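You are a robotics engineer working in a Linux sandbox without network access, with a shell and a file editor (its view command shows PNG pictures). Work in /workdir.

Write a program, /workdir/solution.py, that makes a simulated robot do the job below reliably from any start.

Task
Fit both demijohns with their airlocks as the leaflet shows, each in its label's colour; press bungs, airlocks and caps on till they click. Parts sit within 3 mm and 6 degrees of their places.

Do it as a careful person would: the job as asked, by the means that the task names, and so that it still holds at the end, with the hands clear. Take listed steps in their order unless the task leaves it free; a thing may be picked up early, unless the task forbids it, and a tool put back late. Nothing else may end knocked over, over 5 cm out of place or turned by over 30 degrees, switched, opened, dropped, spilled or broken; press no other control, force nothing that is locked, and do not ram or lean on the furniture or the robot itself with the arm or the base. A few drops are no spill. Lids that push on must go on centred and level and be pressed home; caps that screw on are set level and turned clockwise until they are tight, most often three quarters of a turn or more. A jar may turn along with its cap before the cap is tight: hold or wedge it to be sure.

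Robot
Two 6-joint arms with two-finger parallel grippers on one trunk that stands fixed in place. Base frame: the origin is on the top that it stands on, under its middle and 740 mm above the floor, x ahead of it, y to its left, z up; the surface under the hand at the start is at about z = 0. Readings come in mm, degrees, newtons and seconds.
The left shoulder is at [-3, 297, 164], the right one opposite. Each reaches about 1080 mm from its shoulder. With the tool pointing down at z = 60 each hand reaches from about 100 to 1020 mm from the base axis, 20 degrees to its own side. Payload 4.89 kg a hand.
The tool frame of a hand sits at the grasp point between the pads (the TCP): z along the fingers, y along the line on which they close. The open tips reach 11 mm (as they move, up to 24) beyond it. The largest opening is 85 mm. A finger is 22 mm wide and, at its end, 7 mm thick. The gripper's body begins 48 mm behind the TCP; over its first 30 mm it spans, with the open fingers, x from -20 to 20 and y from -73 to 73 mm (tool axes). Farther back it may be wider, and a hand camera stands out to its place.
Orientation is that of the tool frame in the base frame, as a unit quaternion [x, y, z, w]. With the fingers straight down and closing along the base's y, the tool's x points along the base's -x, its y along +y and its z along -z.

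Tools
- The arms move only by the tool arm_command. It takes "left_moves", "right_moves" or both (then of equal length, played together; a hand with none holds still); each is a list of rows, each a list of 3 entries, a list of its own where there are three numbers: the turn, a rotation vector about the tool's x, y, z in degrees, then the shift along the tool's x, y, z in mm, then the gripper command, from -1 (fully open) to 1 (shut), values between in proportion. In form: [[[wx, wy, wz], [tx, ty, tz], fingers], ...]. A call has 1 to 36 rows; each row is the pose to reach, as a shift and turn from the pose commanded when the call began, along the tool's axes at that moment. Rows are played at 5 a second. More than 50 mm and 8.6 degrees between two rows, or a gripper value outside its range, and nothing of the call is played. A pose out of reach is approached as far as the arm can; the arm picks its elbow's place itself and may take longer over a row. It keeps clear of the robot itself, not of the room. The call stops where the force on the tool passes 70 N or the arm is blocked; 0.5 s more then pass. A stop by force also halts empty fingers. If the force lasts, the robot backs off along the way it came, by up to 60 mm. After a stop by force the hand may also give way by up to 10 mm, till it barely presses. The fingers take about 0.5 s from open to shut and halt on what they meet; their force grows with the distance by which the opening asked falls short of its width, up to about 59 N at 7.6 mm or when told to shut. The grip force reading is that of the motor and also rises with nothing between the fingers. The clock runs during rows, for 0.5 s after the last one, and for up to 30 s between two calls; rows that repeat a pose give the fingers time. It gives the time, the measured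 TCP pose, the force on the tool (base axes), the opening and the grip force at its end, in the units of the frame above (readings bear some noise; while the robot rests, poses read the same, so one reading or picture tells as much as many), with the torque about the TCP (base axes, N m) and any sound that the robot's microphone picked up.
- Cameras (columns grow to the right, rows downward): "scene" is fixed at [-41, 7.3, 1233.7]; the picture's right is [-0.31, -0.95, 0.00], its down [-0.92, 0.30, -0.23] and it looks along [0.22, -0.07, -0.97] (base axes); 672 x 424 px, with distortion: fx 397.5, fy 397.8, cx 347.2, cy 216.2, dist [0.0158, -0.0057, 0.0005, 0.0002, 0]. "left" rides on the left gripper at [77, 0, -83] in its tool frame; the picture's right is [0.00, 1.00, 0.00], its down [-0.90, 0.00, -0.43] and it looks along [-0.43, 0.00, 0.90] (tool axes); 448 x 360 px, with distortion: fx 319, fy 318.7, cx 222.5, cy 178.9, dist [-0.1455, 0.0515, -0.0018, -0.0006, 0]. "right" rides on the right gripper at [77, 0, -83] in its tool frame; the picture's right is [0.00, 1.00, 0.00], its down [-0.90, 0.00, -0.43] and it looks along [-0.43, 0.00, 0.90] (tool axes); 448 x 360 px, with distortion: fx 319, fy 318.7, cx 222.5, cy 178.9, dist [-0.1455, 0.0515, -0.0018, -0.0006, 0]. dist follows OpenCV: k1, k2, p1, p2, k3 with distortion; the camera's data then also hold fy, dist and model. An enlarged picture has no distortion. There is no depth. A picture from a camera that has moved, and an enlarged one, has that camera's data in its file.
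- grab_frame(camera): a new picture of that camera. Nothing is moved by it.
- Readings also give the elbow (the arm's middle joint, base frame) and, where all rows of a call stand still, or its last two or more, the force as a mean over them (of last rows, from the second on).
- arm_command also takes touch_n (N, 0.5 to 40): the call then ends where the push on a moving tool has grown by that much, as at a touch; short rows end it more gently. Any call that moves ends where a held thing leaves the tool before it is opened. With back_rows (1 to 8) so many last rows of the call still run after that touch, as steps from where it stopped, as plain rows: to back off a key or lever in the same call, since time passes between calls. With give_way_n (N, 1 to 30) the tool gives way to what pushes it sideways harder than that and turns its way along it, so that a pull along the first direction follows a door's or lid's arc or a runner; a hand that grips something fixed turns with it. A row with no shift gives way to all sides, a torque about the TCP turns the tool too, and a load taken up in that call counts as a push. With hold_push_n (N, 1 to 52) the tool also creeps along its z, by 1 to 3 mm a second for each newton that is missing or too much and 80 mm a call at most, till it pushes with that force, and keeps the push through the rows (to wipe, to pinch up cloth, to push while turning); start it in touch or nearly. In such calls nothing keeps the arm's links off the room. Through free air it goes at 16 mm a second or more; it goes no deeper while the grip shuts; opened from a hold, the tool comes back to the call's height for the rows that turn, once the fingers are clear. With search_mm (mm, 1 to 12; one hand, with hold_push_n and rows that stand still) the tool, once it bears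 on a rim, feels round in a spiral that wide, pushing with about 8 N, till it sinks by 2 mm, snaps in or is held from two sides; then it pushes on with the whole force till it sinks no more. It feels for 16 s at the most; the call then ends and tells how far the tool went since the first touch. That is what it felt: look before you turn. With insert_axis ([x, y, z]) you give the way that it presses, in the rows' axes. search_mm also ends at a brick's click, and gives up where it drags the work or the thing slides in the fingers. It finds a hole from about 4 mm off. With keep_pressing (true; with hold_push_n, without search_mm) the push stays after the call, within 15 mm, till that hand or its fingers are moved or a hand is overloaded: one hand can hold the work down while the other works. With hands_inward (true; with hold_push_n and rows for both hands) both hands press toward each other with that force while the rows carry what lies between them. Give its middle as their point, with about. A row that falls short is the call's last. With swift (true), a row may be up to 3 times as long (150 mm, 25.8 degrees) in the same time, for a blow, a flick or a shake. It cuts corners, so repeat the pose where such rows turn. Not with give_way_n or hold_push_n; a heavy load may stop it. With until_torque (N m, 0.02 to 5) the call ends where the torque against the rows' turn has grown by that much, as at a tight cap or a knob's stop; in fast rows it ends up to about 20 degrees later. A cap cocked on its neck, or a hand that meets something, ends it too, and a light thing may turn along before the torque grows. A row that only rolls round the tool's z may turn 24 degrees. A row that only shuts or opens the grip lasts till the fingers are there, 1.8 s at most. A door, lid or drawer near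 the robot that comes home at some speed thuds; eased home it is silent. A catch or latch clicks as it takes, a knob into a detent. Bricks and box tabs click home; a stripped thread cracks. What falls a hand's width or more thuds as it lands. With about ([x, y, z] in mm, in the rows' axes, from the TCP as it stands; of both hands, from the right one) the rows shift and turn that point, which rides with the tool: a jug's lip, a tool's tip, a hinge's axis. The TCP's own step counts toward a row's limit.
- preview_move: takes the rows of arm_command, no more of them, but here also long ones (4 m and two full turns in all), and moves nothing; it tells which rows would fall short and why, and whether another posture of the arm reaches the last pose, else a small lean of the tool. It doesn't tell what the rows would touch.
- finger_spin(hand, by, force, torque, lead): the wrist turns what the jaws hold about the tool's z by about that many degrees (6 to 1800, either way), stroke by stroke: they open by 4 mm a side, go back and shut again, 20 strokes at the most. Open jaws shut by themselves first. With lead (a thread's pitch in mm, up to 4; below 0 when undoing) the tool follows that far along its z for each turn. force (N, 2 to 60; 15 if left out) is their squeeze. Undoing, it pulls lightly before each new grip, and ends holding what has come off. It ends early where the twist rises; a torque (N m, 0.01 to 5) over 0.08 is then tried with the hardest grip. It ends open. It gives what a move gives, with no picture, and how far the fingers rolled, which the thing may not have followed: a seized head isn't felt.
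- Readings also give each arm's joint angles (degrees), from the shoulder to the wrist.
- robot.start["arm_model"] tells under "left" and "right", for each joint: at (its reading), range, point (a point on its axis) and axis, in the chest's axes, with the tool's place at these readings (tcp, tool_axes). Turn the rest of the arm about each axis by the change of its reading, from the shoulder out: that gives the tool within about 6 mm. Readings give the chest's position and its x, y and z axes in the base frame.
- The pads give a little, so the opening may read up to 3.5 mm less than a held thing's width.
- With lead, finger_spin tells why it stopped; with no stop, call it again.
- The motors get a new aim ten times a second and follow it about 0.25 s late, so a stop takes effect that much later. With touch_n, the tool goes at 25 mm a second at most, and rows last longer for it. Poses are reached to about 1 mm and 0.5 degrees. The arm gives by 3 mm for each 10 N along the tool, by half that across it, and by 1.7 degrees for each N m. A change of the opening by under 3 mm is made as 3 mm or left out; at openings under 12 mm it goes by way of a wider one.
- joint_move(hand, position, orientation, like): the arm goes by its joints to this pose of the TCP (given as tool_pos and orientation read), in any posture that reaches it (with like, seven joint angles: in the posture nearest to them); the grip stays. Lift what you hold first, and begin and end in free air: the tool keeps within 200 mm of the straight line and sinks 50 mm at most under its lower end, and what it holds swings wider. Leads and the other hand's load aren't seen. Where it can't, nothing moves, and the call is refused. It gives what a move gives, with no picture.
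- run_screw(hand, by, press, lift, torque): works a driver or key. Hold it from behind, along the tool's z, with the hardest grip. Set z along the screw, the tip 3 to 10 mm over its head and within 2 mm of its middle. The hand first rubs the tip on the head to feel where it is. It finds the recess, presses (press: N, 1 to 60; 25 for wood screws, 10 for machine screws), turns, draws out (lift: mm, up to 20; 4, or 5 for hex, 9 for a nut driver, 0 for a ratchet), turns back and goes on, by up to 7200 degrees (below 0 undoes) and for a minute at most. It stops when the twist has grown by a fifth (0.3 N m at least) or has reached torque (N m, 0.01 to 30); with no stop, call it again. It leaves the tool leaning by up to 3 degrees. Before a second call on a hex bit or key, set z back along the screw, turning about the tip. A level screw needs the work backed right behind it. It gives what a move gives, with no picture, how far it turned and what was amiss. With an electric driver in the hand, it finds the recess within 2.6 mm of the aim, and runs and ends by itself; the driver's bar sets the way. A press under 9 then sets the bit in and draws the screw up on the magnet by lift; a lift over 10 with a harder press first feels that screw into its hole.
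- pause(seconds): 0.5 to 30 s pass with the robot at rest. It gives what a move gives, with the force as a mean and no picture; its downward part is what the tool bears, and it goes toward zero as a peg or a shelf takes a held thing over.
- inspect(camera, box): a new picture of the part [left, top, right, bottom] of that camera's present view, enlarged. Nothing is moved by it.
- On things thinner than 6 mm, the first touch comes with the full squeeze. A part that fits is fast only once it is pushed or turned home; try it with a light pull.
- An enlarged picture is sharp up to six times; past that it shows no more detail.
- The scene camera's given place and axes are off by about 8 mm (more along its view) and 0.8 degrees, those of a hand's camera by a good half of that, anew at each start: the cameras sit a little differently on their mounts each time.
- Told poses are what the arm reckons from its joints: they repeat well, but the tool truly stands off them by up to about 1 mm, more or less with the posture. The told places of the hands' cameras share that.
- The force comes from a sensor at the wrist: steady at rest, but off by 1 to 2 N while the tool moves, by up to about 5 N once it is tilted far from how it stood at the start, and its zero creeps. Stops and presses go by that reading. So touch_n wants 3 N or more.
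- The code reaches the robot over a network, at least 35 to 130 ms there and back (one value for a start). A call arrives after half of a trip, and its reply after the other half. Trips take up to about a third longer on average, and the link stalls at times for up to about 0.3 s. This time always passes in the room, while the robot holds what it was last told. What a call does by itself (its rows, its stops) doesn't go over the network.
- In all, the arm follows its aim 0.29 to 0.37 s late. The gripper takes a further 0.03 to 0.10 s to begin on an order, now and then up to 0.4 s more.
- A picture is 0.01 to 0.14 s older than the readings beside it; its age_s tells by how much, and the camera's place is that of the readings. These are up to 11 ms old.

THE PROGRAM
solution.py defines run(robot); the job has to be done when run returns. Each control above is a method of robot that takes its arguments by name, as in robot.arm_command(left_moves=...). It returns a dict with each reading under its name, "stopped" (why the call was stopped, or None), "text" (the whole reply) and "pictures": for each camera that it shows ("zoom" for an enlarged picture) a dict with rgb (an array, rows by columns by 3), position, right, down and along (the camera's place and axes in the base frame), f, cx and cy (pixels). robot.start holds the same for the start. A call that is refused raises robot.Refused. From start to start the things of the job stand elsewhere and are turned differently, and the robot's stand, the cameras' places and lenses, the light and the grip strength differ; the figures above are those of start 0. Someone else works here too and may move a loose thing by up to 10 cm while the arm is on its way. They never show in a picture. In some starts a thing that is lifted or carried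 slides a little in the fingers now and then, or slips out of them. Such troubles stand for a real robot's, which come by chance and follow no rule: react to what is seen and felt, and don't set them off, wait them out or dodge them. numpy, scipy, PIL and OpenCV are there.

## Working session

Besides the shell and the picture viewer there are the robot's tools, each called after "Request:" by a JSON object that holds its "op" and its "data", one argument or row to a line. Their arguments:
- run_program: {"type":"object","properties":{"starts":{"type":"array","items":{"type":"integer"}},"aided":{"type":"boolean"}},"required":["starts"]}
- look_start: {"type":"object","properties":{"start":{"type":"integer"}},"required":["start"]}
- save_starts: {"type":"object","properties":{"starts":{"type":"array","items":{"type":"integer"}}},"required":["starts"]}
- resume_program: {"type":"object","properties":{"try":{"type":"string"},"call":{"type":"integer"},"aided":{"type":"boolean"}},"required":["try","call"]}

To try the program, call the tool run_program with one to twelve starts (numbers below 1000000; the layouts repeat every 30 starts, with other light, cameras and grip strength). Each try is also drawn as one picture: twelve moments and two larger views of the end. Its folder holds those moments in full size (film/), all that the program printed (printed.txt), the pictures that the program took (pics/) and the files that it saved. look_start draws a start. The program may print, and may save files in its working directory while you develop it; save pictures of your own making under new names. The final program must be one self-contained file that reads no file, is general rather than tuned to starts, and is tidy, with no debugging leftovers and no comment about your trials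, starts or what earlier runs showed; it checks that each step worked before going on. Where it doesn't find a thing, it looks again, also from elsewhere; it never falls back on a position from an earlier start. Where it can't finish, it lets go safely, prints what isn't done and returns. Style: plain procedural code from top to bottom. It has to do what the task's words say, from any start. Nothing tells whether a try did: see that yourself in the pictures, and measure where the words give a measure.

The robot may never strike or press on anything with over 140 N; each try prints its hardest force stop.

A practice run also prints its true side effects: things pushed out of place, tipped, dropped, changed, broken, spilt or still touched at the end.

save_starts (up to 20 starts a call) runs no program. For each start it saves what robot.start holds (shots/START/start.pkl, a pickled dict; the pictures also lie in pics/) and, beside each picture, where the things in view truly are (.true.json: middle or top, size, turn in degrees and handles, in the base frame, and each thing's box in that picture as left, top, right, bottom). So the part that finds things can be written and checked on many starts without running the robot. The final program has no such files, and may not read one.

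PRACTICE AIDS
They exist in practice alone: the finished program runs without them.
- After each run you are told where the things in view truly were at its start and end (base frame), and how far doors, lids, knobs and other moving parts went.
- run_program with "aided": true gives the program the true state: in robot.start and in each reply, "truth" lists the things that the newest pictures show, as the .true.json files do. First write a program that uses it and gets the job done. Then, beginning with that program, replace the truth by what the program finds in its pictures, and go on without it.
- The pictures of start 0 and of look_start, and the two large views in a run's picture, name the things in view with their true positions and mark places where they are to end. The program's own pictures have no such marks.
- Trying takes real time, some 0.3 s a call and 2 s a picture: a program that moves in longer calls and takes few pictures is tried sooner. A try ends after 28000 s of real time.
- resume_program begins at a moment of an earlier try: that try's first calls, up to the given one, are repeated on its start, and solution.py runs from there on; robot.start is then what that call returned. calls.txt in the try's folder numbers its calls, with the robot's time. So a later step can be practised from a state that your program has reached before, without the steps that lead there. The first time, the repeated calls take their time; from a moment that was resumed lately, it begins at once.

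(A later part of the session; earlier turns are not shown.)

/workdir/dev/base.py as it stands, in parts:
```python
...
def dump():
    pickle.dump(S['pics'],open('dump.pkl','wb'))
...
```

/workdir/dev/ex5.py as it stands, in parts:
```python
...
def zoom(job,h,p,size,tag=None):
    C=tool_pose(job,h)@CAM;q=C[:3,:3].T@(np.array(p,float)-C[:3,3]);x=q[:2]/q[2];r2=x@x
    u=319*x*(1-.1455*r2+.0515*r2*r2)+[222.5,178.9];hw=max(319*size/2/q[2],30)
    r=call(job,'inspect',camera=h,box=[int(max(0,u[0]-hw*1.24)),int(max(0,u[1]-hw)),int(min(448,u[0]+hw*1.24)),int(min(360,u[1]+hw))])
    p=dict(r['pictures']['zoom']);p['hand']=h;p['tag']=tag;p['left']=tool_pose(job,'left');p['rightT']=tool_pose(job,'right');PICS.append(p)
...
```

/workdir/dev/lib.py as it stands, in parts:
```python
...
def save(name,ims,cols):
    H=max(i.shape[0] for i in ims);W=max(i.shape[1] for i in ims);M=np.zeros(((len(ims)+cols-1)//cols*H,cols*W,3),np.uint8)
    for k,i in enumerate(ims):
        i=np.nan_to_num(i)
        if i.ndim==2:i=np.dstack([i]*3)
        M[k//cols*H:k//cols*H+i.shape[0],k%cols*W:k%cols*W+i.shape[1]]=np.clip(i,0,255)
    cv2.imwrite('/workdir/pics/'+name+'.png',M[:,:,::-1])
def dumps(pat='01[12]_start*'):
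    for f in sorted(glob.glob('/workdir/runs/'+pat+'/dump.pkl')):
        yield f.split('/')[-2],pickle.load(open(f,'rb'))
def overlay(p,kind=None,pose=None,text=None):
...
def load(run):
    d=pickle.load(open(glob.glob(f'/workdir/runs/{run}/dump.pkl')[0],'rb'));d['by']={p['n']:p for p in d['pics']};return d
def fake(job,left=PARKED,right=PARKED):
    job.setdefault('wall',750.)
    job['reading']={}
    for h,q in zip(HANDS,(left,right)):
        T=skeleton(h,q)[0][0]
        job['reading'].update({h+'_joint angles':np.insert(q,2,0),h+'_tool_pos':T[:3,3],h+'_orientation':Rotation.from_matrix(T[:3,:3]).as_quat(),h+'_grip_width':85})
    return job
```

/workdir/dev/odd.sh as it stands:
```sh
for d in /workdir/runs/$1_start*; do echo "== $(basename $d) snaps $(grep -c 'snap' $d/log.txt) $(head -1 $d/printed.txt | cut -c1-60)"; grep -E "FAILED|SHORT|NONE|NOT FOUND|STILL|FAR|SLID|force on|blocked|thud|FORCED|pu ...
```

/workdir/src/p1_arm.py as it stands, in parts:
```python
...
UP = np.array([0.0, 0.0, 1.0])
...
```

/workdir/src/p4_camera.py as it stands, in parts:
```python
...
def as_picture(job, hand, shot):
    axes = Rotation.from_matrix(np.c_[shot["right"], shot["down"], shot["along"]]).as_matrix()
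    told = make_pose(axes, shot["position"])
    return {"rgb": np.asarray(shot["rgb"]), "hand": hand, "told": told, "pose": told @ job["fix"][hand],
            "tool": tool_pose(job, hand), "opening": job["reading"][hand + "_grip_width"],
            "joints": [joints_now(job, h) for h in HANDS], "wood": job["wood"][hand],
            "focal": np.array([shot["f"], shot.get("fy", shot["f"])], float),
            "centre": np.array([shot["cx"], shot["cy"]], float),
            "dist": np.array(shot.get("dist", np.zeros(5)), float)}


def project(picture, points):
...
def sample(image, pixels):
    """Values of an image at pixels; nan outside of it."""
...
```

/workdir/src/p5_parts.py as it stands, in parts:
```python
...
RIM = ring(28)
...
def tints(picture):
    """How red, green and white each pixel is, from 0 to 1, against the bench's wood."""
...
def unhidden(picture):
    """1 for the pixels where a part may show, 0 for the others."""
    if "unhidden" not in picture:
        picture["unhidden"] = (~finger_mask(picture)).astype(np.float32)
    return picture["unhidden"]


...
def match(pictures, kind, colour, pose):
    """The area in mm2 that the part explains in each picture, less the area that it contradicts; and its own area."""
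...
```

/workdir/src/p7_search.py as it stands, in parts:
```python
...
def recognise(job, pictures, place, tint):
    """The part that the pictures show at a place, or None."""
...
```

```bash
cd /workdir; for s in 146 94; do echo "=== $s"; sed -n '/fit > red cup/,/fit > green cup/p' runs/036_start$s/log.txt | sed -E 's/ +/ /g; s/\[ /[/g; s/ cpu [0-9.]+//' | cut -c1-170; done
```

```text
=== 146
[504.5] fit > red cup
[504.5] choose_plan left w21 cost 8.2 direct True grip [6. 0. 35.] pitch -15.0 open 41 lean 15 park -35.0 #207
[510.3] still_there True [420.9 166. 18. ] tilt 0 hd 0 m 0.85/433 err [-0.1 1. 0. ] Ttilt 0 #209
[516.0] still_there True [421.5 165.5 18. ] tilt 0 hd 0 m 0.63/382 err [0.5 0.5 0. ] Ttilt 0 #211
[517.6] set_fingers GRIP 15 w 20.7 gf 26.5 #212
[524.7] !! call 214 ['heard: thud, thud']
[524.7] FORCED DROP cup travel 9 13 [332.9 115.7 366.6] w 14.8
[524.7] travel FAILED left [25.6 -8.5 92.3 70.3 83.6 -155.2] from [24.7 -8.1 92.6 71.8 83.2 -154.1] #214
[527.3] circles_centre [320.1 115.1 268. ] d [0. -0.9 0. ] plain 0.41 r15 #216
[527.3] circles_centre [320.1 115.5 259. ] d [0. 0.4 0. ] plain 0.21 r9.3 #216
[527.3] cup_offset [0. 0.4 -0. ] err [-161.9 13.4 230. ] Ttilt 90 #216
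[536.9] circles_centre [320.6 115.1 268. ] d [0.5 -0.9 0. ] plain 0.41 r15 #221
[536.9] circles_centre [320.8 115.5 259. ] d [0.2 0.4 0. ] plain 0.21 r9.3 #221
[536.9] cup_offset [0.2 0.4 -0. ] err [-161.7 13.4 230. ] Ttilt 90 #221
[536.9] centre_cup 0.0 #221
[536.9] fit === red cup True #221
[536.9] fit > green cup
=== 94
[442.7] fit > red cup
[442.7] choose_plan left w21 cost 8.6 direct True grip [-6. 0. 35.] pitch 15.0 open 41 lean 15 park -35.0 #183
[451.6] still_there True [187.1 212.9 18. ] tilt 0 hd 0 m 1.04/416 err [1.1 -0.1 0. ] Ttilt 0 #186
[457.2] still_there True [186.6 213.4 18. ] tilt 0 hd 0 m 1.06/479 err [0.6 0.4 0. ] Ttilt 0 #188
[458.8] set_fingers GRIP 15 w 20.8 gf 26.6 #189
[465.8] !! call 191 ['heard: thud, thud']
[465.8] FORCED DROP cup travel 9 13 [315.4 120.5 363.7] w 14.8
[465.8] travel FAILED left [29.9 -5.8 89.6 68.8 90. -0.1] from [29.8 -7.5 91.9 69.8 90. 0.8] #191
[468.2] circles_centre [320.5 115.8 268. ] d [0.4 -0.2 0. ] plain 0.39 r15 #193
[468.2] circles_centre [320.5 115.7 259. ] d [0. -0.1 0. ] plain 0.14 r9.3 #193
[468.2] cup_offset [0. -0.1 -0. ] err [-132.9 -145.1 223. ] Ttilt 0 #193
[478.3] circles_centre [319.9 116. 268. ] d [-0.2 0. 0. ] plain 0.36 r15 #198
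[478.3] circles_centre [320.4 116. 259. ] d [0.5 0. 0. ] plain 0.15 r9.3 #198
[478.3] cup_offset [0.5 0. -0. ] err [-132.4 -145. 223. ] Ttilt 0 #198
[478.3] centre_cup 0.0 #198
[478.3] fit === red cup True #198
[478.3] fit > green cup
```

```bash
cd /workdir; cat > dev/x2.py <<'E'
exec(open('/workdir/dev/lib.py').read())
recs=[]
for name,d in dumps('0[23][0-9]_start*'):
    if int(name[:3])<27: continue
    for p in d['pics']:
        if 'cup_offset' in p['ctx'] and len(p.get('circles',[]))==2:
            rim=p['circles'][0][0]; top=p['circles'][1][0]
            cups=[np.array(t['centre']) for t in (p['truth'] or []) if t['name']=='bubble cup']
            near=min([np.linalg.norm(c-(rim-27*UP)) for c in cups],default=999)
            col=min(d['job']['necks'],key=lambda c:np.linalg.norm(d['job']['necks'][c][:2]-rim[:2]))
            q={k:v for k,v in p.items() if k!='truth'}
            recs.append((name,p['n'],near,col,q))
pickle.dump(recs,open('/tmp/cuprecs.pkl','wb'))
print(len(recs),[(r[0],r[1],round(r[2]),r[3]) for r in recs if r[2]>5])
E
python dev/x2.py; sed -n '/^def look_down/,/^def same_spot/p' src/p7_search.py
```

```text
250 [('027_start21', 277, 31, 'green'), ('027_start21', 289, 32, 'green'), ('027_start25', 166, 299, 'red'), ('027_start25', 172, 299, 'red'), ('028_start25', 168, 320, 'red'), ('028_start25', 173, 320, 'red'), ('029_start70', 230, 5, 'green'), ('036_start114', 313, 351, 'red'), ('036_start114', 318, 351, 'red'), ('036_start146', 216, 282, 'red'), ('036_start146', 221, 281, 'red'), ('036_start94', 193, 297, 'red'), ('036_start94', 198, 297, 'red')]
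def look_down(job, place, hands):
    return look_at(job, place, np.array([place + height * UP for height in (190, 220, 260)]), 70, hands, [0, 30, 60])


def measure_neck(job, colour, hand):
    """The neck's place as this arm finds it, from straight above; None if it doesn't show."""
    rise, inner, outer = TOP_CIRCLES[([None] + job["fitted"][colour])[-1]]
    for _ in range(3):
        if (colour, hand) in job["measured"]:
            break
        top = job["necks"][colour] + rise * UP
        picture = look_down(job, top, [hand])
        if picture is not None:
            middle, plainness = circles_centre(picture, top, inner, outer)
            if plainness > 0.12:
                job["necks"][colour] = middle - rise * UP
                if np.linalg.norm(middle - top) < 3:
                    job["measured"][colour, hand] = middle - rise * UP
    return job["measured"].get((colour, hand))


def settle(pictures, kind, colour, guess):
    """The best pose near a guess: as it rests, unless it fits clearly better when free. Gives (score, edge share, pose)."""
    level = refine(pictures, kind, colour, guess, np.eye(3)[:2], UP)
    gains, areas = match(pictures, kind, colour, level)
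    if kind == "cup":
        share, pose = fit_edges(pictures, kind, level, 3 * np.eye(3)[:2], 6 * UP)
        return 2.2 * gains.sum() * share ** 2, share, pose
    free = refine(pictures, kind, colour, level, np.eye(3), level[:3, :2].T)
    oddness = angle_between(free[:3, 2], level[:3, 2]) / 40 + abs(free[2, 3] - level[2, 3]) / 12
    toll = (0.015 if kind == "airlock" else 0.025 + 0.12 * min(oddness, 1)) * areas.sum()
    gain, pose = max((gains.sum(), level), (match(pictures, kind, colour, free)[0].sum() - toll, free),
                     key=lambda option: option[0])
    share, _ = fit_edges(pictures, kind, pose, 3 * np.eye(3)[:2], 6 * UP)
    return gain * np.sqrt(share), share, pose


def is_elsewhere(job, kind, colour, place):
    """Whether the only part of this kind and colour is known to be far from a place."""
    return colour is not None and (kind in job["fitted"][colour] or any(
        np.linalg.norm(part["pose"][:3, 3] - place) > 130 for part in known_parts(job, kind, colour)))


def recognise(job, pictures, place, tint):
    """The part that the pictures show at a place, or None."""
    for picture in pictures:
        unhidden(picture)[hidden_mask(picture, job["tall"])] = 0
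        for part in job["parts"]:
            unhidden(picture)[np.maximum(*draw_part(picture, part["kind"], part["pose"])) > 0] = 0
    levels = [0.0] + [2 * solid["half"][2] for solid in job["low"] if solid_distance(solid, place * [1, 1, 0]) < 15]
    shifts = np.vstack([level_grid([-42, -42], [43, 43], 1.5, z).reshape(-1, 3) for z in levels])
    kinds = ([("cup", None)] + [("airlock", colour) for colour in COLOURS] if tint == "white"
             else [(kind, tint) for kind in ("bung", "airlock", "cap")])
    options = []
    for kind, colour in kinds:
        astray = np.maximum(np.linalg.norm(shifts[:, :2], axis=1) - (30 if kind == "airlock" else 12), 0)
        guesses = [max((best_shift(pictures, kind, colour, resting(kind, place, tilt, heading), shifts, 15 * astray)
                        for heading in (range(0, 360, 20) if tilt % 180 else [0])), key=lambda guess: guess[0])
                   for tilt in REST_TILTS[kind]]
        options += [(score, kind, colour, pose) for score, pose in guesses]
    options = [(*settle(pictures, kind, colour, pose), kind, colour)
               for _, kind, colour, pose in sorted(options, key=lambda option: -option[0])[:4]]
    _, share, pose, kind, colour = max(
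        options, key=lambda option: option[0] * (0.75 if is_elsewhere(job, *option[3:], place) else 1))
    gains, areas = match(pictures, kind, colour, pose)
    shows = gains.sum() > max(0.4 * areas.sum(), 120) and (gains > 0.15 * areas - 40).all()
    return {"kind": kind, "colour": colour, "pose": pose} if shows and share > (0.34 if kind == "cup" else 0.22) else None


def find_mouth(job, part, pictures):
    """Tells the open end of a cup or cap from its closed one, and turns its pose over if they were mixed up."""
    kind, pose = part["kind"], part["pose"]
    for end in (1, -1) if abs(pose[2, 2]) < 0.5 else ():
        heading = np.degrees(np.arctan2(end * pose[1, 2], end * pose[0, 2]))
        eyes = eyes_round(pose[:3, 3], 250, (40, 55), heading + np.array([-25, 0, 25]))
        pictures = pictures + [look_at(job, pose[:3, 3], eyes, 150)]
    if sum(mouth_vote(picture, kind, pose) for picture in pictures if picture is not None) < 0:
        part["pose"] = pose @ np.diag([1, -1, -1, 1])


def two_views(job, place):
    """Two close pictures of a place from different sides; fewer if it is hemmed in."""
    eyes = np.vstack([eyes_round(place, 260, (50, 65, 80)), eyes_round(place, 380, (35, 55))])
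    dislike, pictures = np.repeat([0.0, 70, 140, 350, 300], 12), []
    for _ in range(2):
        picture = look_at(job, place, eyes, 150, dislike=dislike)
        if picture is None:
            break
        pictures.append(picture)
        between_views = np.array([angle_between(eye - place, picture["pose"][:3, 3] - place) for eye in eyes])
        eyes, dislike = eyes[between_views > 22], (dislike + 6 * np.maximum(55 - between_views, 0))[between_views > 22]
    return pictures


def examine(job, spot):
    """Looks closely at a spot, and lists the part that is there."""
    pictures = two_views(job, spot["place"])
    part = recognise(job, pictures, spot["place"], spot["colour"]) if pictures else None
    job["spots"] = [other for other in job["spots"] if other is not spot and not (part is None and same_spot(other, spot))]
    if part is None:
        job["barren"].append(spot)
    else:
        alike = known_parts(job, part["kind"], part["colour"])
        for old in alike[:-1] if part["kind"] == "cup" else alike:
            forget(job, old)
        if part["kind"] in ("cup", "cap"):
            find_mouth(job, part, pictures)
        job["parts"].append(part)
        job["wall"] = max(job["wall"], outline_points(part["kind"], part["pose"])[:, 0].max())


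def same_spot(a, b):
```

```bash
cd /workdir; echo == 96;  sed -n '/fit > green cap/,$p' runs/036_start96/log.txt | sed -E 's/ +/ /g; s/\[ /[/g; s/ cpu [0-9.]+//' | cut -c1-170; echo == 102; head -40 runs/036_start102/log.txt | sed -n '/fit > red bung/,$p' | sed -E 's/ +/ /g; s/\[ /[/g; s/ cpu [0-9.]+//' | cut -c1-170
```

```text
== 96
[688.9] fit > green cap
[688.9] choose_plan right w42 cost 7.9 direct True grip [-3. 0. 20.] pitch 15.0 open 62 lean 15 park -35.0 #288
[700.3] still_there True [295.9 -419.4 6. ] tilt 0 hd 0 m 0.91/1461 err [0.9 -0.4 0. ] Ttilt 0 #290
[706.5] still_there True [295.9 -419.4 6. ] tilt 0 hd 0 m 0.87/1564 err [0.9 -0.4 0. ] Ttilt 0 #292
[708.7] set_fingers GRIP 35 w 41.3 gf 41.8 #293
[708.7] has_slid ok gain 0.00 [-3.9 -0. 20.2] pitch 15.5 w 41.3 tilt 0 err [0.3 -0. 0. ] Ttilt 0 #294
[712.4] has_slid ok gain 0.00 [-3.9 -0. 20.2] pitch 15.5 w 41.3 tilt 1 err [0.6 -0.7 0.1] Ttilt 1 #296
[725.6] FORCED DROP cap travel 11 12 [321.7 -156.8 361.5] w 35.3
[741.8] lower above 3.4 w 19.9 F [1.0, 0.3, 0.1] #300
[858.6] !! call 307 stopped in row 4 (right hand): the held thing left the tool; the commanded pose is now the measured one []
[867.8] lower above -1.0 w 17.8 F [1.4, -1.0, 2.8] #311
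[882.4] !! call 318 stopped in row 4 (right hand): the held thing left the tool; the commanded pose is now the measured one []
[884.0] press_home -1.623642591866087 #319
[884.0] fit === green cap True #319
== 102
[177.5] fit > red bung
[177.5] choose_plan left w42 cost 6.2 direct True grip [0. 0. 26.] pitch 0.0 open 62 lean 0 park -35.0 #61
[183.9] circles_centre [320.8 115.3 198. ] d [-1.2 2.3 0. ] plain 0.29 r15 #63
[187.4] still_there True [315.7 450.8 15.1] tilt 0 hd 0 m 0.98/1533 err [0.7 0.8 0.1] Ttilt 0 #65
[193.1] still_there True [316.2 450.9 15.1] tilt 0 hd 0 m 0.98/1631 err [1.2 0.9 0.1] Ttilt 0 #67
[195.4] set_fingers GRIP 32 w 37.2 gf 21.9 #68
[195.4] has_slid ok gain 0.00 [-0.7 -0. 25.7] pitch 0.2 w 37.2 tilt 0 err [1.8 1.4 0.1] Ttilt 0 #69
[198.3] has_slid ok gain 0.00 [-0.7 -0. 25.7] pitch 0.2 w 37.2 tilt 0 err [1.2 1.7 0.4] Ttilt 0 #71
[202.1] !! call 72 ['heard: thud']
[202.1] FORCED DROP bung travel 5 13 [365.7 264.4 250.4] w 32.5
[202.1] travel FAILED left [29.9 -15.3 110.3 94.7 90. -0.1] from [4.2 -23.6 122.5 98.8 90.1 0.7] #72
[216.7] recognise red cap [400.1 427. 21.8] tilt 72 hd -97 m [96. 81.] err [-164.9 720. 15.8] Ttilt 0 #80
[227.1] find_mouth [400.1 427. 21.8] tilt 72 hd -97 err [-164.9 720. 15.8] Ttilt 0 votes [0.0, 0.0, 0.15, -0.01] #84
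[274.6] note_loose_things spots 93 #105
[284.9] recognise red cap [565.9 -293. 6. ] tilt 0 hd 0 m [92. 93.] err [0.9 0. 0. ] Ttilt 0 #109
[284.9] find_mouth [565.9 -293. 6. ] tilt 0 hd 0 err [0.9 0. 0. ] Ttilt 0 votes [0.18, 0.2] #109
[296.3] recognise red cap [399.6 426.1 23.5] tilt 129 hd -2 m [78. 98.] err [-165.4 719.1 17.5] Ttilt 0 #113
[296.3] find_mouth [399.6 426.1 23.5] tilt 129 hd -2 err [-165.4 719.1 17.5] Ttilt 0 votes [0.0, 0.0] #113
[310.3] recognise red cap [565.8 -293.1 6. ] tilt 0 hd 0 m [91. 92.] err [0.8 -0.1 0. ] Ttilt 0 #117
[310.3] find_mouth [565.8 -293.1 6. ] tilt 0 hd 0 err [0.8 -0.1 0. ] Ttilt 0 votes [0.21, 0.24] #117
[329.0] recognise red cap [398.2 425.9 25. ] tilt 123 hd 3 m [83. 93.] err [-166.8 718.9 19. ] Ttilt 0 #122
[329.0] find_mouth [398.2 425.9 25. ] tilt 123 hd 3 err [-166.8 718.9 19. ] Ttilt 0 votes [0.0, 0.0] #122
[353.7] recognise red cap [565.6 -293.2 6. ] tilt 0 hd 0 m [92. 90.] err [0.6 -0.2 0. ] Ttilt 0 #127
```

```bash
cd /workdir; cat > dev/x3.py <<'E'
exec(open('/workdir/dev/lib.py').read())
recs=pickle.load(open('/tmp/cuprecs.pkl','rb'))
def crop(p):
    c=project(p,p['circles'][0][0]); r=np.linalg.norm(project(p,p['circles'][0][0]+[24,0,0])-c)
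    M=np.array([[90/r,0,90-c[0]*90/r],[0,90/r,90-c[1]*90/r]]); return cv2.warpAffine(p['rgb'],M,(180,180))
empt=[r for r in recs if r[2]>20]; full=[r for r in recs if r[2]<6]
ims=[]
for r in empt+full[::7][:28]:
    im=crop(r[4]); cv2.putText(im,f"{r[0][:3]}_{r[0][9:]} {r[1]} {'E' if r[2]>20 else ''}",(2,12),0,0.42,(0,255,255),1); ims.append(im)
save('a',ims,8)
E
python dev/x3.py; ls runs/036_start102/pics | sed -n '14,30p' | tr '\n' ' '
```

```text
013_left.png 015_left.json 015_left.png 019_right.json 019_right.png 022_right.json 022_right.png 024_right.json 024_right.png 027_right.json 027_right.png 029_right.json 029_right.png 032_zoom.json 032_zoom.png 034_zoom.json 034_zoom.png 
```

View /workdir/pics/a.png

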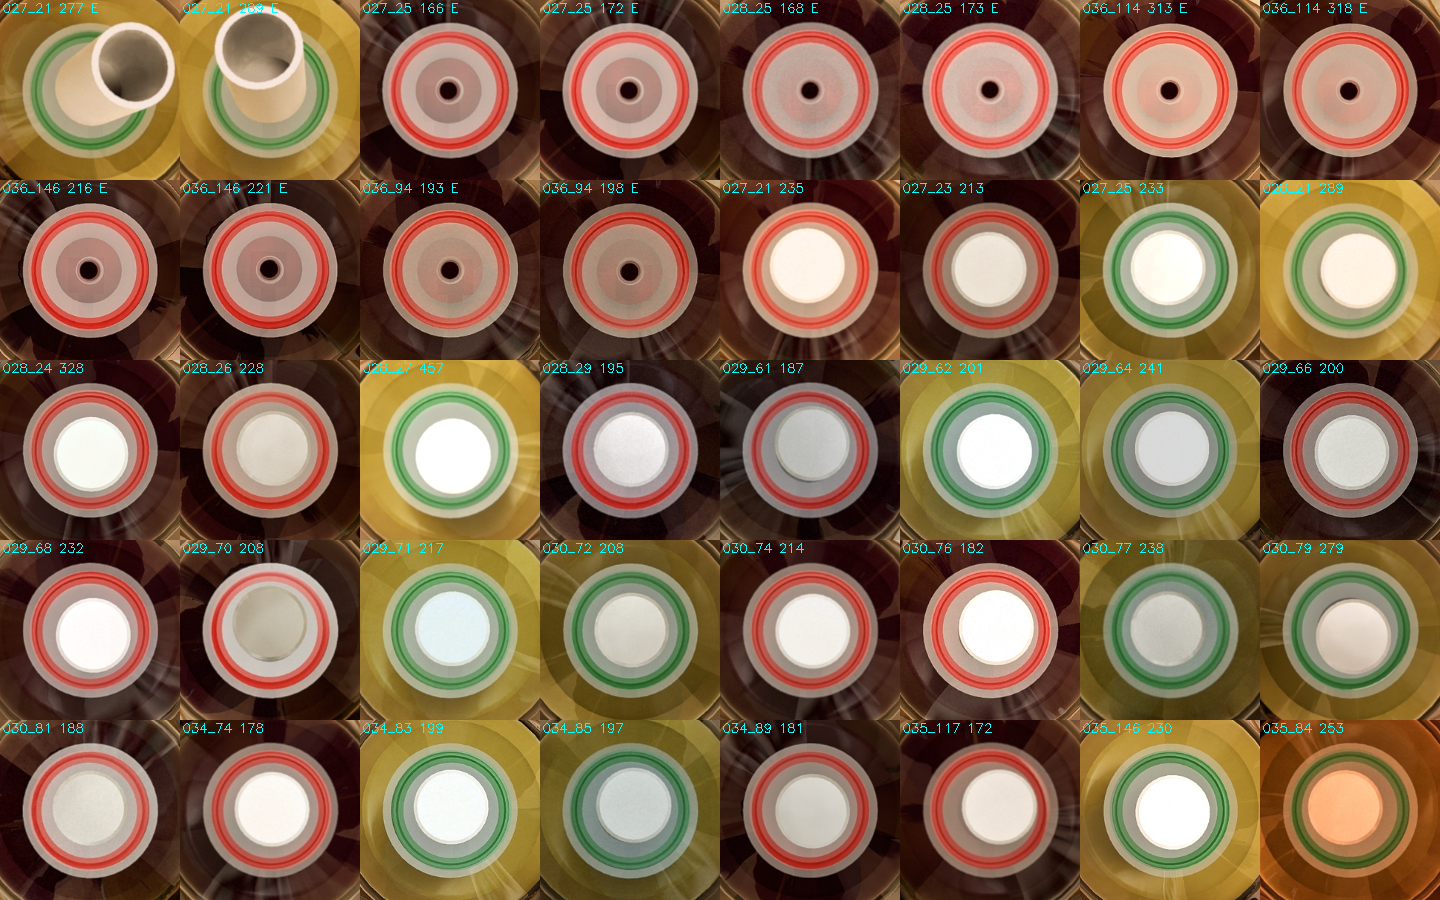

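```bash
cd /workdir; cat > dev/x4.py <<'E'
exec(open('/workdir/dev/lib.py').read())
recs=pickle.load(open('/tmp/cuprecs.pkl','rb'))
def hole(p):
    rim=p['circles'][0][0]
    grey=np.log(cv2.GaussianBlur(p['rgb'].mean(2),(0,0),1.5)+8)
    v=sample(grey,project(p,rim-12*UP+np.vstack([RIM*r for r in (0.5,1.2,2,3,4,5)])))
    return np.percentile(v,85)-np.percentile(v,15)
for lab,rs in (('empty',[r for r in recs if r[2]>20]),('full',[r for r in recs if r[2]<6])):
    v=sorted((round(float(hole(r[4])),2),r[0],r[1]) for r in rs); print(lab,v if lab=='empty' else v[-6:])
E
python dev/x4.py; cat > dev/x5.py <<'E'
exec(open('/workdir/dev/lib.py').read())
fs=sorted(glob.glob('/workdir/runs/036_start102/pics/*zoom.png'))
ims=[cv2.imread(f)[:,:,::-1] for f in fs if 76<=int(f.split('/')[-1][:3])<=84 or 111<=int(f.split('/')[-1][:3])<=113]
save('a',ims,3); print(len(ims))
E
python dev/x5.py
```

```text
empty [(0.05, '027_start21', 277), (0.29, '027_start21', 289), (2.21, '027_start25', 166), (2.22, '036_start94', 198), (2.23, '036_start94', 193), (2.24, '027_start25', 172), (2.31, '036_start114', 318), (2.35, '028_start25', 168), (2.35, '036_start146', 221), (2.36, '036_start114', 313), (2.37, '028_start25', 173), (2.37, '036_start146', 216)]
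full [(0.05, '030_start79', 279), (0.05, '030_start79', 286), (0.06, '027_start26', 395), (0.06, '027_start26', 401), (0.06, '028_start29', 216), (0.06, '030_start75', 248)]
3
```

View /workdir/pics/a.png

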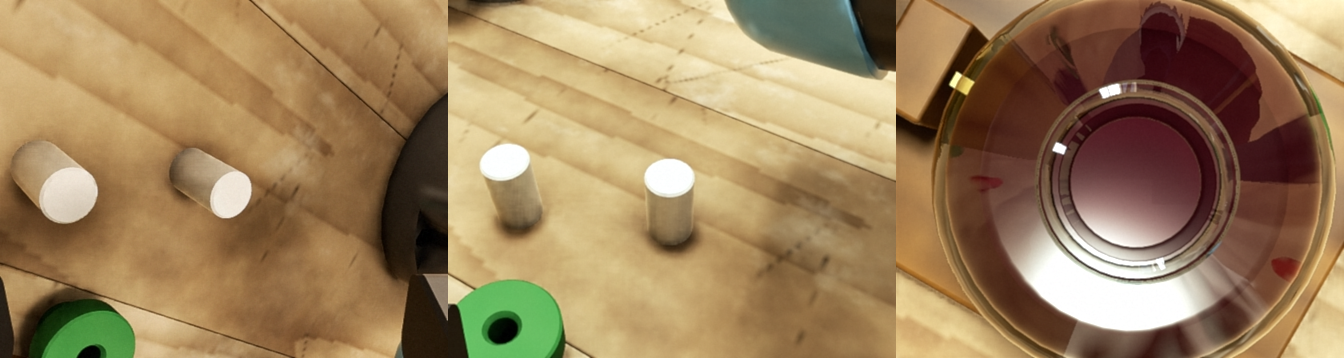

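```bash
cd /workdir; cat > dev/x5.py <<'E'
exec(open('/workdir/dev/lib.py').read())
fs=sorted(glob.glob('/workdir/runs/036_start102/pics/*zoom.png'))
ims=[]
for f in fs:
    j=json.load(open(f[:-3]+'json')); j=j.get('camera',j)
    e,a=np.array(j['position']),np.array(j['along'])
    v=np.array([400,427,15])-e
    if np.linalg.norm(v-(v@a)*a)<30 and j['f']>450:
        im=cv2.imread(f)[:,:,::-1].copy(); cv2.putText(im,f.split('/')[-1],(4,16),0,0.5,(0,0,255),1); ims.append(cv2.resize(im,None,fx=.8,fy=.8))
save('a',ims[:8],4); print(len(ims))
E
python dev/x5.py
```

```text
19
```

View /workdir/pics/a.png

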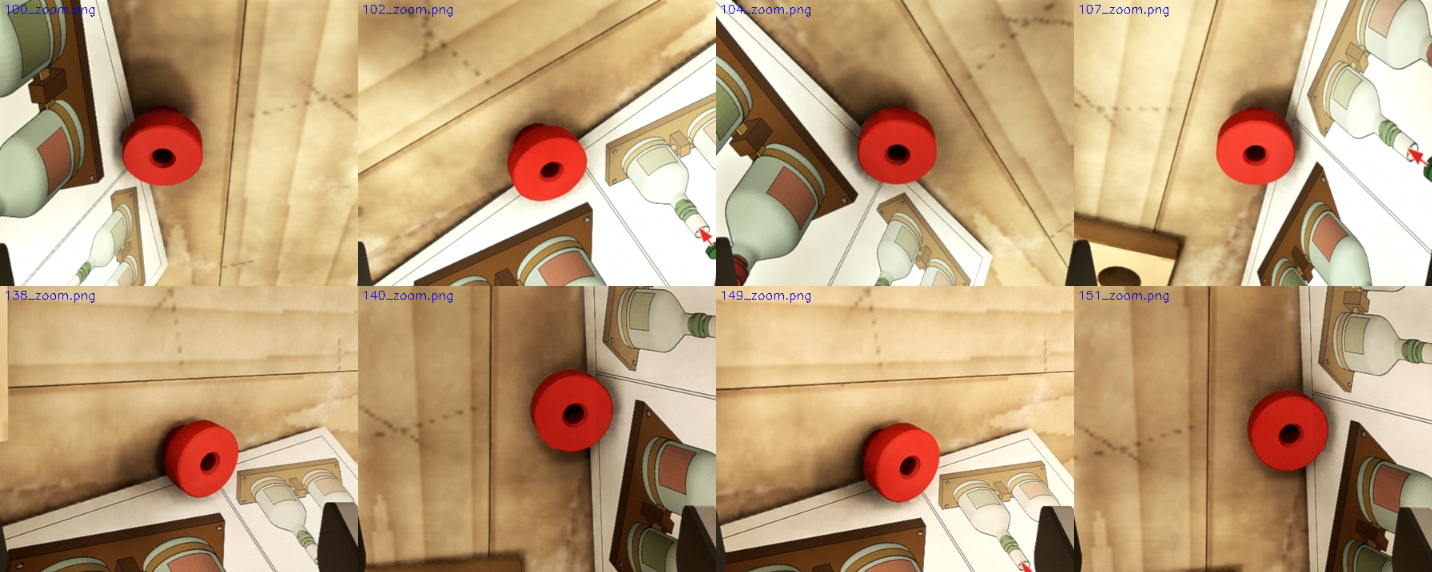

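```bash
cd /workdir; f() { sed -n "/fit > $2/,/fit === $2/p" runs/036_start$1/log.txt | sed -E 's/ +/ /g; s/\[ /[/g; s/ cpu [0-9.]+//; s/; the commanded.*\[/ [/' | cut -c1-150 | head -$3; }; echo == 98; f 98 "green cup" 42; echo == 100; f 100 "green airlock" 40; echo == 114; f 114 "green airlock" 60
```

```text
== 98
[609.4] fit > green cup
[609.4] choose_plan left w21 cost 8.8 direct True grip [-6. 0. 35.] pitch 15.0 open 41 lean 15 park -35.0 #256
[618.2] still_there True [271. 298.3 18. ] tilt 0 hd 0 m 0.99/415 err [0. 0.3 0. ] Ttilt 0 #258
[624.4] still_there True [270.7 298.4 18. ] tilt 0 hd 0 m 0.85/483 err [-0.3 0.4 0. ] Ttilt 0 #260
[626.6] set_fingers GRIP 15 w 20.8 gf 30.9 #261
[629.4] !! call 262 stopped in row 10 (left hand): the held thing left the tool []
[629.4] follow SHORT [-0.3 0.9 0.4] [-0.1, -0.3, -0.5] #262
[630.8] pick_up NONE #263
[648.7] recognise None cup [280.2 297.1 10.5] tilt 90 hd -177 m [95. 80.] err [-0.8 -0.9 -0.5] Ttilt 90 #271
[665.6] find_mouth [280.2 297.1 10.5] tilt 90 hd 3 err [-0.8 -0.9 -0.5] Ttilt 90 votes [-0.02, -0.06, 0.0, -0.06] #275
[665.6] choose_plan left w21 cost 16.2 direct True grip [21. 0. 24.5] pitch -75.0 open 41 lean 15 park -35.0 #275
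[671.9] still_there True [281.3 298.2 10.5] tilt 90 hd 3 m 1.23/579 err [0.3 0.2 -0.5] Ttilt 90 #277
[678.2] still_there True [281.2 298.4 10.5] tilt 90 hd 3 m 1.19/592 err [0.2 0.4 -0.5] Ttilt 90 #279
[681.1] set_fingers GRIP 15 w 20.8 gf 33.7 #280
[697.0] !! call 282 stopped in row 18 (left hand): the held thing left the tool ['heard: thud']
[697.0] travel FAILED left [48.8 4.9 126.7 206. 79.2 -3. ] from [43.3 0.5 123.3 188.5 82. -5.8] #282
[817.3] recognise NONE at [437.5 -102.3 28. ] white (2 pics) #290
[838.3] recognise NONE at [-11.1 86.1 28. ] white (2 pics) #294
[899.7] note_loose_things spots 44 #315
[914.4] recognise NONE at [182.8 -50.6 28. ] white (2 pics) #319
[929.5] recognise NONE at [220.8 306.1 28. ] white (2 pics) #323
[942.8] recognise NONE at [174.3 -29.8 28. ] white (2 pics) #327
[959.0] recognise NONE at [52.7 -86.4 28. ] white (2 pics) #331
[965.4] travel FAILED right [111.4 10.2 136.9 183.6 120.4 151.6] from [54. 1.6 132.4 134.6 43.5 153.6] #333
[987.1] recognise NONE at [-54.9 111.6 28. ] white (2 pics) #336
[1050.2] note_loose_things spots 48 #358
[1065.1] recognise NONE at [125.9 323.2 28. ] white (2 pics) #363
[1076.4] recognise NONE at [-37.2 86.9 28. ] white (2 pics) #367
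[1088.8] recognise NONE at [-55.1 141.7 28. ] white (2 pics) #371
[1101.4] recognise NONE at [-4.7 237.6 28. ] white (2 pics) #375
[1101.4] look_at NONE [830. 287.7 28. ] #375
[1162.9] note_loose_things spots 46 #396
[1176.8] recognise NONE at [172.9 -355.2 28. ] white (2 pics) #400
[1189.6] recognise NONE at [222.7 273.8 28. ] white (2 pics) #404
[1212.3] recognise NONE at [9.7 211. 28. ] white (2 pics) #409
[1228.6] recognise NONE at [520.3 572.7 28. ] white (2 pics) #413
[1245.1] recognise NONE at [-48.5 180.4 28. ] white (2 pics) #417
[1305.6] note_loose_things spots 34 #438
[1319.2] recognise NONE at [391.7 176. 28. ] white (2 pics) #442
[1339.6] recognise NONE at [833.8 -581.4 28. ] white (2 pics) #447
[1359.5] recognise NONE at [233.7 527.4 28. ] white (2 pics) #452
[1389.9] recognise NONE at [834.6 -674.2 28. ] white (2 pics) #459
== 100
[422.4] fit > green airlock
[422.4] choose_plan right w36 cost 26.3 direct True grip [21. 0. 9.5] pitch -105.0 open 56 lean 21 park -35.0 #172
[430.4] circles_centre [321.3 -154.2 212. ] d [0.6 -0.7 0. ] plain 0.45 r19 #175
[435.1] still_there False [197.9 -215.9 18.2] tilt 90 hd 11 m -1.00/1393 err [111.9 -539.9 0.2] Ttilt 90 #177
[435.1] pick_up NONE #177
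[449.1] recognise NONE at [27.8 -87.3 28. ] white (2 pics) #185
[460.8] recognise NONE at [-0.2 -270. 28. ] white (2 pics) #189
[520.1] note_loose_things spots 94 #211
[533.9] recognise green airlock [88. 325.3 18.2] tilt 90 hd 10 m [90. 117.] err [1. 1.3 0.2] Ttilt 90 #216
[533.9] choose_plan NONE #216
[573.9] recognise green airlock [88.3 324.7 18.2] tilt 90 hd 11 m [79. 110.] err [1.3 0.7 0.2] Ttilt 90 #224
[573.9] choose_plan NONE #224
[704.1] recognise green airlock [88. 324.4 18.5] tilt 90 hd 11 m [84. 100.] err [1. 0.4 0.5] Ttilt 90 #232
[704.1] choose_plan NONE #232
[765.9] recognise green airlock [87.9 323.7 18.2] tilt 90 hd 11 m [93. 99.] err [0.9 -0.3 0.2] Ttilt 90 #241
[765.9] choose_plan NONE #241
[805.4] recognise green airlock [88.4 323.4 18.2] tilt 90 hd 11 m [91. 99.] err [1.4 -0.6 0.2] Ttilt 90 #249
[805.4] choose_plan NONE #249
[839.0] recognise green airlock [87.9 323.8 17.6] tilt 89 hd 10 m [107. 86.] err [0.9 -0.2 -0.4] Ttilt 90 #257
[839.0] choose_plan NONE #257
[868.1] recognise green airlock [88.3 323.9 18.7] tilt 89 hd 11 m [85. 103.] err [1.3 -0.1 0.7] Ttilt 90 #265
[868.1] choose_plan NONE #265
[898.0] recognise green airlock [88.2 323.4 18.2] tilt 90 hd 11 m [99. 98.] err [1.2 -0.6 0.2] Ttilt 90 #273
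[898.0] choose_plan NONE #273
[928.1] recognise green airlock [87.8 323.9 17.3] tilt 89 hd 10 m [108. 86.] err [0.8 -0.1 -0.7] Ttilt 90 #281
[928.1] choose_plan NONE #281
[956.1] recognise green airlock [88. 324.1 19.3] tilt 89 hd 11 m [83. 100.] err [1. 0.1 1.3] Ttilt 90 #289
[956.1] choose_plan NONE #289
[986.5] recognise green airlock [88.2 323.9 18.9] tilt 89 hd 11 m [102. 83.] err [1.2 -0.1 0.9] Ttilt 90 #297
[986.5] choose_plan NONE #297
[986.5] fit === green airlock False #297
== 114
[389.4] fit > green airlock
[389.4] choose_plan right w10 cost 66.1 direct False grip [-21. 0. 42.5] pitch -135.0 open 15 lean 53 park -35.0 #143
[395.8] circles_centre [319. -53.8 212. ] d [-0.7 -0.2 0. ] plain 0.45 r19 #145
[401.7] still_there True [286. -171.5 19. ] tilt 89 hd 175 m 0.72/1153 err [1. -0.5 1. ] Ttilt 90 #147
[406.8] follow SHORT [0.3 0.7 10.6] [-0.9, -0.4, -2.9] #148
[406.8] still_there True [285.1 -169.6 19. ] tilt 89 hd 173 m 0.14/460 err [1.1 -1.6 1. ] Ttilt 90 #149
[409.8] pick_up NONE #150
[425.4] recognise green airlock [284. -167.1 18.2] tilt 90 hd 166 m [78. 92.] err [0. 0.9 0.2] Ttilt 90 #158
[425.4] choose_plan right w36 cost 70.8 direct True grip [37.5 0. 29. ] pitch -75.0 open 41 lean 15 park -35.0 #158
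[436.1] still_there True [283.4 -169. 18.2] tilt 90 hd 167 m 1.03/1244 err [-0.6 -1. 0.2] Ttilt 90 #160
[441.8] follow SHORT [-0.6 0.7 7.1] [-1.4, 0.5, 1.8] #161
[441.8] still_there True [283.3 -168.5 18.2] tilt 90 hd 166 m 1.00/1288 err [-0.7 -0.5 0.2] Ttilt 90 #162
[444.8] pick_up NONE #163
[460.4] recognise green airlock [284. -168.7 19.3] tilt 90 hd 166 m [99. 87.] err [-0. -0.7 1.3] Ttilt 90 #171
[460.4] choose_plan right w36 cost 80.2 direct True grip [9. 0. 35.] pitch -45.0 open 41 lean 47 park -35.0 #171
[471.7] still_there True [283.5 -168.2 19.3] tilt 90 hd 167 m 1.00/1109 err [-0.5 -0.2 1.3] Ttilt 90 #173
[477.2] follow SHORT [0.5 -0.8 4. ] [-1.5, -3.5, 0.1] #174
[477.2] still_there True [283. -169.3 19.3] tilt 90 hd 173 m 1.01/1125 err [-1. -0.3 1.3] Ttilt 90 #175
[483.2] pick_up NONE #176
[500.9] recognise green airlock [284.3 -169.8 18.6] tilt 91 hd 173 m [85. 98.] err [0.3 -0.8 0.6] Ttilt 90 #184
[500.9] choose_plan right w10 cost 83.2 direct False grip [9. 0. 50.] pitch 150.0 open 20 lean 60 park -35.0 #184
[517.5] still_there True [285.6 -168.6 18.6] tilt 91 hd 173 m 0.93/797 err [1.6 0.4 0.6] Ttilt 90 #187
[522.9] follow SHORT [0.1 0.4 2.7] [-0.1, -0.8, -3.3] #188
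[522.9] still_there True [285.8 -168.5 18.6] tilt 91 hd 173 m 0.74/1213 err [1.8 0.5 0.6] Ttilt 90 #189
[525.9] pick_up NONE #190
[543.8] recognise green airlock [284.5 -168.2 17.3] tilt 90 hd 172 m [80. 92.] err [0.5 0.8 -0.7] Ttilt 90 #198
[543.8] choose_plan right w36 cost 68.9 direct False grip [-28.5 0. 29. ] pitch 75.0 open 41 lean 21 park -35.0 #198
[547.8] still_there True [286.1 -168.4 17.3] tilt 90 hd 173 m 0.98/981 err [2.1 0.6 -0.7] Ttilt 90 #200
[554.0] follow SHORT [0.2 -0.3 10.7] [-1.7, -1.4, 1.7] #201
[554.0] still_there True [285.7 -168.6 17.3] tilt 90 hd 172 m 0.90/874 err [1.7 0.4 -0.7] Ttilt 90 #202
[557.7] pick_up NONE #203
[581.1] recognise green airlock [285.5 -169.4 18.2] tilt 90 hd 172 m [82. 92.] err [1.5 -0.4 0.2] Ttilt 90 #211
[581.1] choose_plan left w36 cost 111.3 direct True grip [24. 0. 36.5] pitch -60.0 open 41 lean 33 park -35.0 #211
[611.9] still_there True [283.7 -169.6 18.2] tilt 90 hd 173 m 0.99/1149 err [-0.3 -0.6 0.2] Ttilt 90 #215
[618.0] follow SHORT [0.3 -1.1 8.8] [0.3, -0.1, 1.4] #216
[618.0] still_there True [283.6 -169.5 18.2] tilt 90 hd 173 m 0.98/1177 err [-0.4 -0.5 0.2] Ttilt 90 #217
[621.6] pick_up NONE #218
[642.7] recognise green airlock [284.3 -169.4 19.1] tilt 90 hd 173 m [80. 90.] err [0.3 -0.4 1.1] Ttilt 90 #226
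[642.7] choose_plan left w10 cost 94.6 direct False grip [9. 0. 50.] pitch 150.0 open 20 lean 61 park -35.0 #226
[678.7] still_there True [284. -168.2 19.1] tilt 90 hd 173 m 0.90/905 err [0. 0.8 1.1] Ttilt 90 #228
[723.4] follow SHORT [-0.2 -0.4 3.6] [-0.8, -2.8, 3.1] #229
[723.4] still_there True [284.2 -168.2 19.1] tilt 90 hd 173 m 0.74/1222 err [0.2 0.8 1.1] Ttilt 90 #230
[759.6] pick_up NONE #231
[777.1] recognise green airlock [283.6 -168.1 18.2] tilt 90 hd 174 m [81. 65.] err [-0.4 0.9 0.2] Ttilt 90 #239
[777.1] choose_plan right w36 cost 93.1 direct False grip [-16.5 0. 42.5] pitch 45.0 open 41 lean 47 park -35.0 #239
[796.6] still_there True [285.1 -167.7 18.2] tilt 90 hd 173 m 0.88/882 err [1.1 1.3 0.2] Ttilt 90 #242
[802.4] follow SHORT [0.6 0.1 11.2] [-1.7, -2.1, 0.0] #243
[802.4] still_there True [285.5 -167.7 18.2] tilt 90 hd 173 m 0.56/632 err [1.5 1.3 0.2] Ttilt 90 #244
[805.9] pick_up NONE #245
[827.1] recognise green airlock [285.1 -169.9 18.6] tilt 89 hd 172 m [82. 94.] err [1.1 -0.9 0.6] Ttilt 90 #253
[827.1] choose_plan left w36 cost 142.5 direct True grip [-39. 0. 29.] pitch 75.0 open 41 lean 19 park -35.0 #253
[849.4] still_there True [284. -168.9 18.6] tilt 89 hd 173 m 0.89/945 err [0. 0.1 0.6] Ttilt 90 #256
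[855.9] follow SHORT [0.2 0.6 9.5] [-1.1, 0.4, 1.3] #257
[855.9] still_there True [283. -169.1 18.6] tilt 89 hd 172 m 0.78/869 err [-1. -0.1 0.6] Ttilt 90 #258
[859.7] pick_up NONE #259
[883.1] recognise green airlock [284.1 -168.5 18.8] tilt 90 hd 173 m [81. 88.] err [0.1 0.5 0.8] Ttilt 90 #267
[883.1] choose_plan left w10 cost 117.3 direct False grip [-19.5 0. 44. ] pitch -135.0 open 15 lean 47 park -35.0 #267
[902.1] still_there True [283. -168.3 18.8] tilt 90 hd 173 m 0.68/1127 err [-1. 0.7 0.8] Ttilt 90 #269
[908.7] follow SHORT [0.9 -0.6 5.8] [-0.9, -1.7, 2.4] #270
[908.7] still_there True [285.1 -169.8 18.8] tilt 90 hd 174 m -0.16/488 err [1.1 -0.8 0.8] Ttilt 90 #271
```

```bash
cd /workdir; cat > dev/x6.py <<'E'
exec(open('/workdir/dev/lib.py').read())
d=load('036_start98')
p0=[p for p in d['pics'] if 'rec' in p and p['rec']['ns'][-1]==290][0]; ps=[d['by'][n] for n in p0['rec']['ns']]
ims=[overlay(p) for p in ps]
job=fake(dict(d['job'])); job['parts']=p0['rec']['parts']; job['low']=p0['rec']['low']
_s=settle
def settle(pictures,kind,colour,guess):
    r=_s(pictures,kind,colour,guess); print(kind,colour,round(r[0]),round(r[1],2),r[2][:3,3],r[2][:3,2],match(pictures,kind,colour,r[2])); return r
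print(recognise(job,ps,p0['rec']['place'],'white'))
ims+= [tints(p)['white']*255*(0.4+0.6*unhidden(p)) for p in ps]
d=load('036_start114'); ims+=[overlay(d['by'][n]) for n in (147,149,160,162)]
save('a',ims,4)
E
python dev/x6.py; grep -h "choose_plan" runs/0{29,30,34,35}_start*/log.txt | grep -o "cost [0-9.]*" | awk '{print int($2/10)*10}' | sort -n | uniq -c | tr '\n' ';'; grep -E "choose_plan.*cost ([5-9][0-9]|1[0-9][0-9])\." runs/0{29,30,34,35}_start*/log.txt | sed -E 's/ +/ /g; s/runs\///; s/\/log.txt//' | cut -c1-90
```

```text
cup None 419 0.65 [ 432.06 -101.87   10.5 ] [0.18 0.98 0.  ] (array([316.57, 132.22]), array([589.54, 582.31]))
cup None 12 0.18 [ 433.94 -108.1    18.  ] [0. 0. 1.] (array([-23.98, 186.26]), array([383.91, 386.69]))
airlock red -71 0.03 [468.06 -98.61  35.17] [ 0.28 -0.26  0.92] (array([-158.69, -274.94]), array([323.51, 383.  ]))
airlock green -74 0.03 [467.92 -98.68  34.91] [ 0.27 -0.25  0.93] (array([-159.42, -277.95]), array([324.4 , 384.42]))
None
    269 0;     83 10;     12 20;     13 30;      4 40;      4 50;      7 60;      5 70;      2 80;      2 90;      1 100;029_start69:[ 518.9] choose_plan left w21 cost 54.1 direct True grip [ 6. 0. 35.] pitch -1
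029_start69:[ 518.9] choose_plan left w21 cost 69.2 direct True grip [ 0. 0. 35.] pitch 0.
029_start69:[ 518.9] choose_plan left w21 cost 84.3 direct True grip [ 0. 0. 35.] pitch 0.
029_start69:[ 518.9] choose_plan left w21 cost 62.4 direct False grip [ 3. 0. 27.5] pitch 
029_start69:[ 518.9] choose_plan left w21 cost 99.4 direct True grip [ 0. 0. 35.] pitch 0.
034_start84:[ 320.7] choose_plan right w10 cost 72.2 direct False grip [-22.5 0. 44. ] pit
034_start84:[ 358.3] choose_plan right w10 cost 64.6 direct False grip [-19.5 0. 44. ] pit
034_start84:[ 398.2] choose_plan left w36 cost 78.6 direct True grip [39. 0. 29.] pitch -7
034_start84:[ 460.2] choose_plan right w36 cost 90.2 direct True grip [37.5 0. 29. ] pitch
034_start84:[ 506.5] choose_plan right w10 cost 66.3 direct False grip [-19.5 0. 42.5] pit
034_start84:[ 548.2] choose_plan left w36 cost 56.9 direct False grip [-39. 0. 27.5] pitch
034_start86:[ 449.5] choose_plan right w21 cost 55.0 direct True grip [-3. 0. 35.] pitch 1
034_start86:[ 449.5] choose_plan right w21 cost 70.6 direct True grip [-3. 0. 35.] pitch 1
034_start86:[ 449.5] choose_plan right w21 cost 85.7 direct True grip [ 3. 0. 35.] pitch -
034_start86:[ 449.5] choose_plan right w21 cost 63.5 direct False grip [ 9. 0. 32.] pitch 
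034_start86:[ 449.5] choose_plan left w21 cost 101.0 direct True grip [ 6. 0. 35.] pitch -
035_start84:[ 330.9] choose_plan right w10 cost 62.9 direct False grip [-21. 0. 42.5] pitc
035_start84:[ 370.8] choose_plan right w36 cost 67.5 direct True grip [39. 0. 29.] pitch -
035_start84:[ 413.4] choose_plan right w36 cost 74.9 direct True grip [ 7.5 0. 27.5] pitch
035_start84:[ 450.2] choose_plan right w10 cost 57.4 direct False grip [-19.5 0. 44. ] pit
035_start84:[ 485.5] choose_plan left w36 cost 70.5 direct True grip [39. 0. 29.] pitch -7
```

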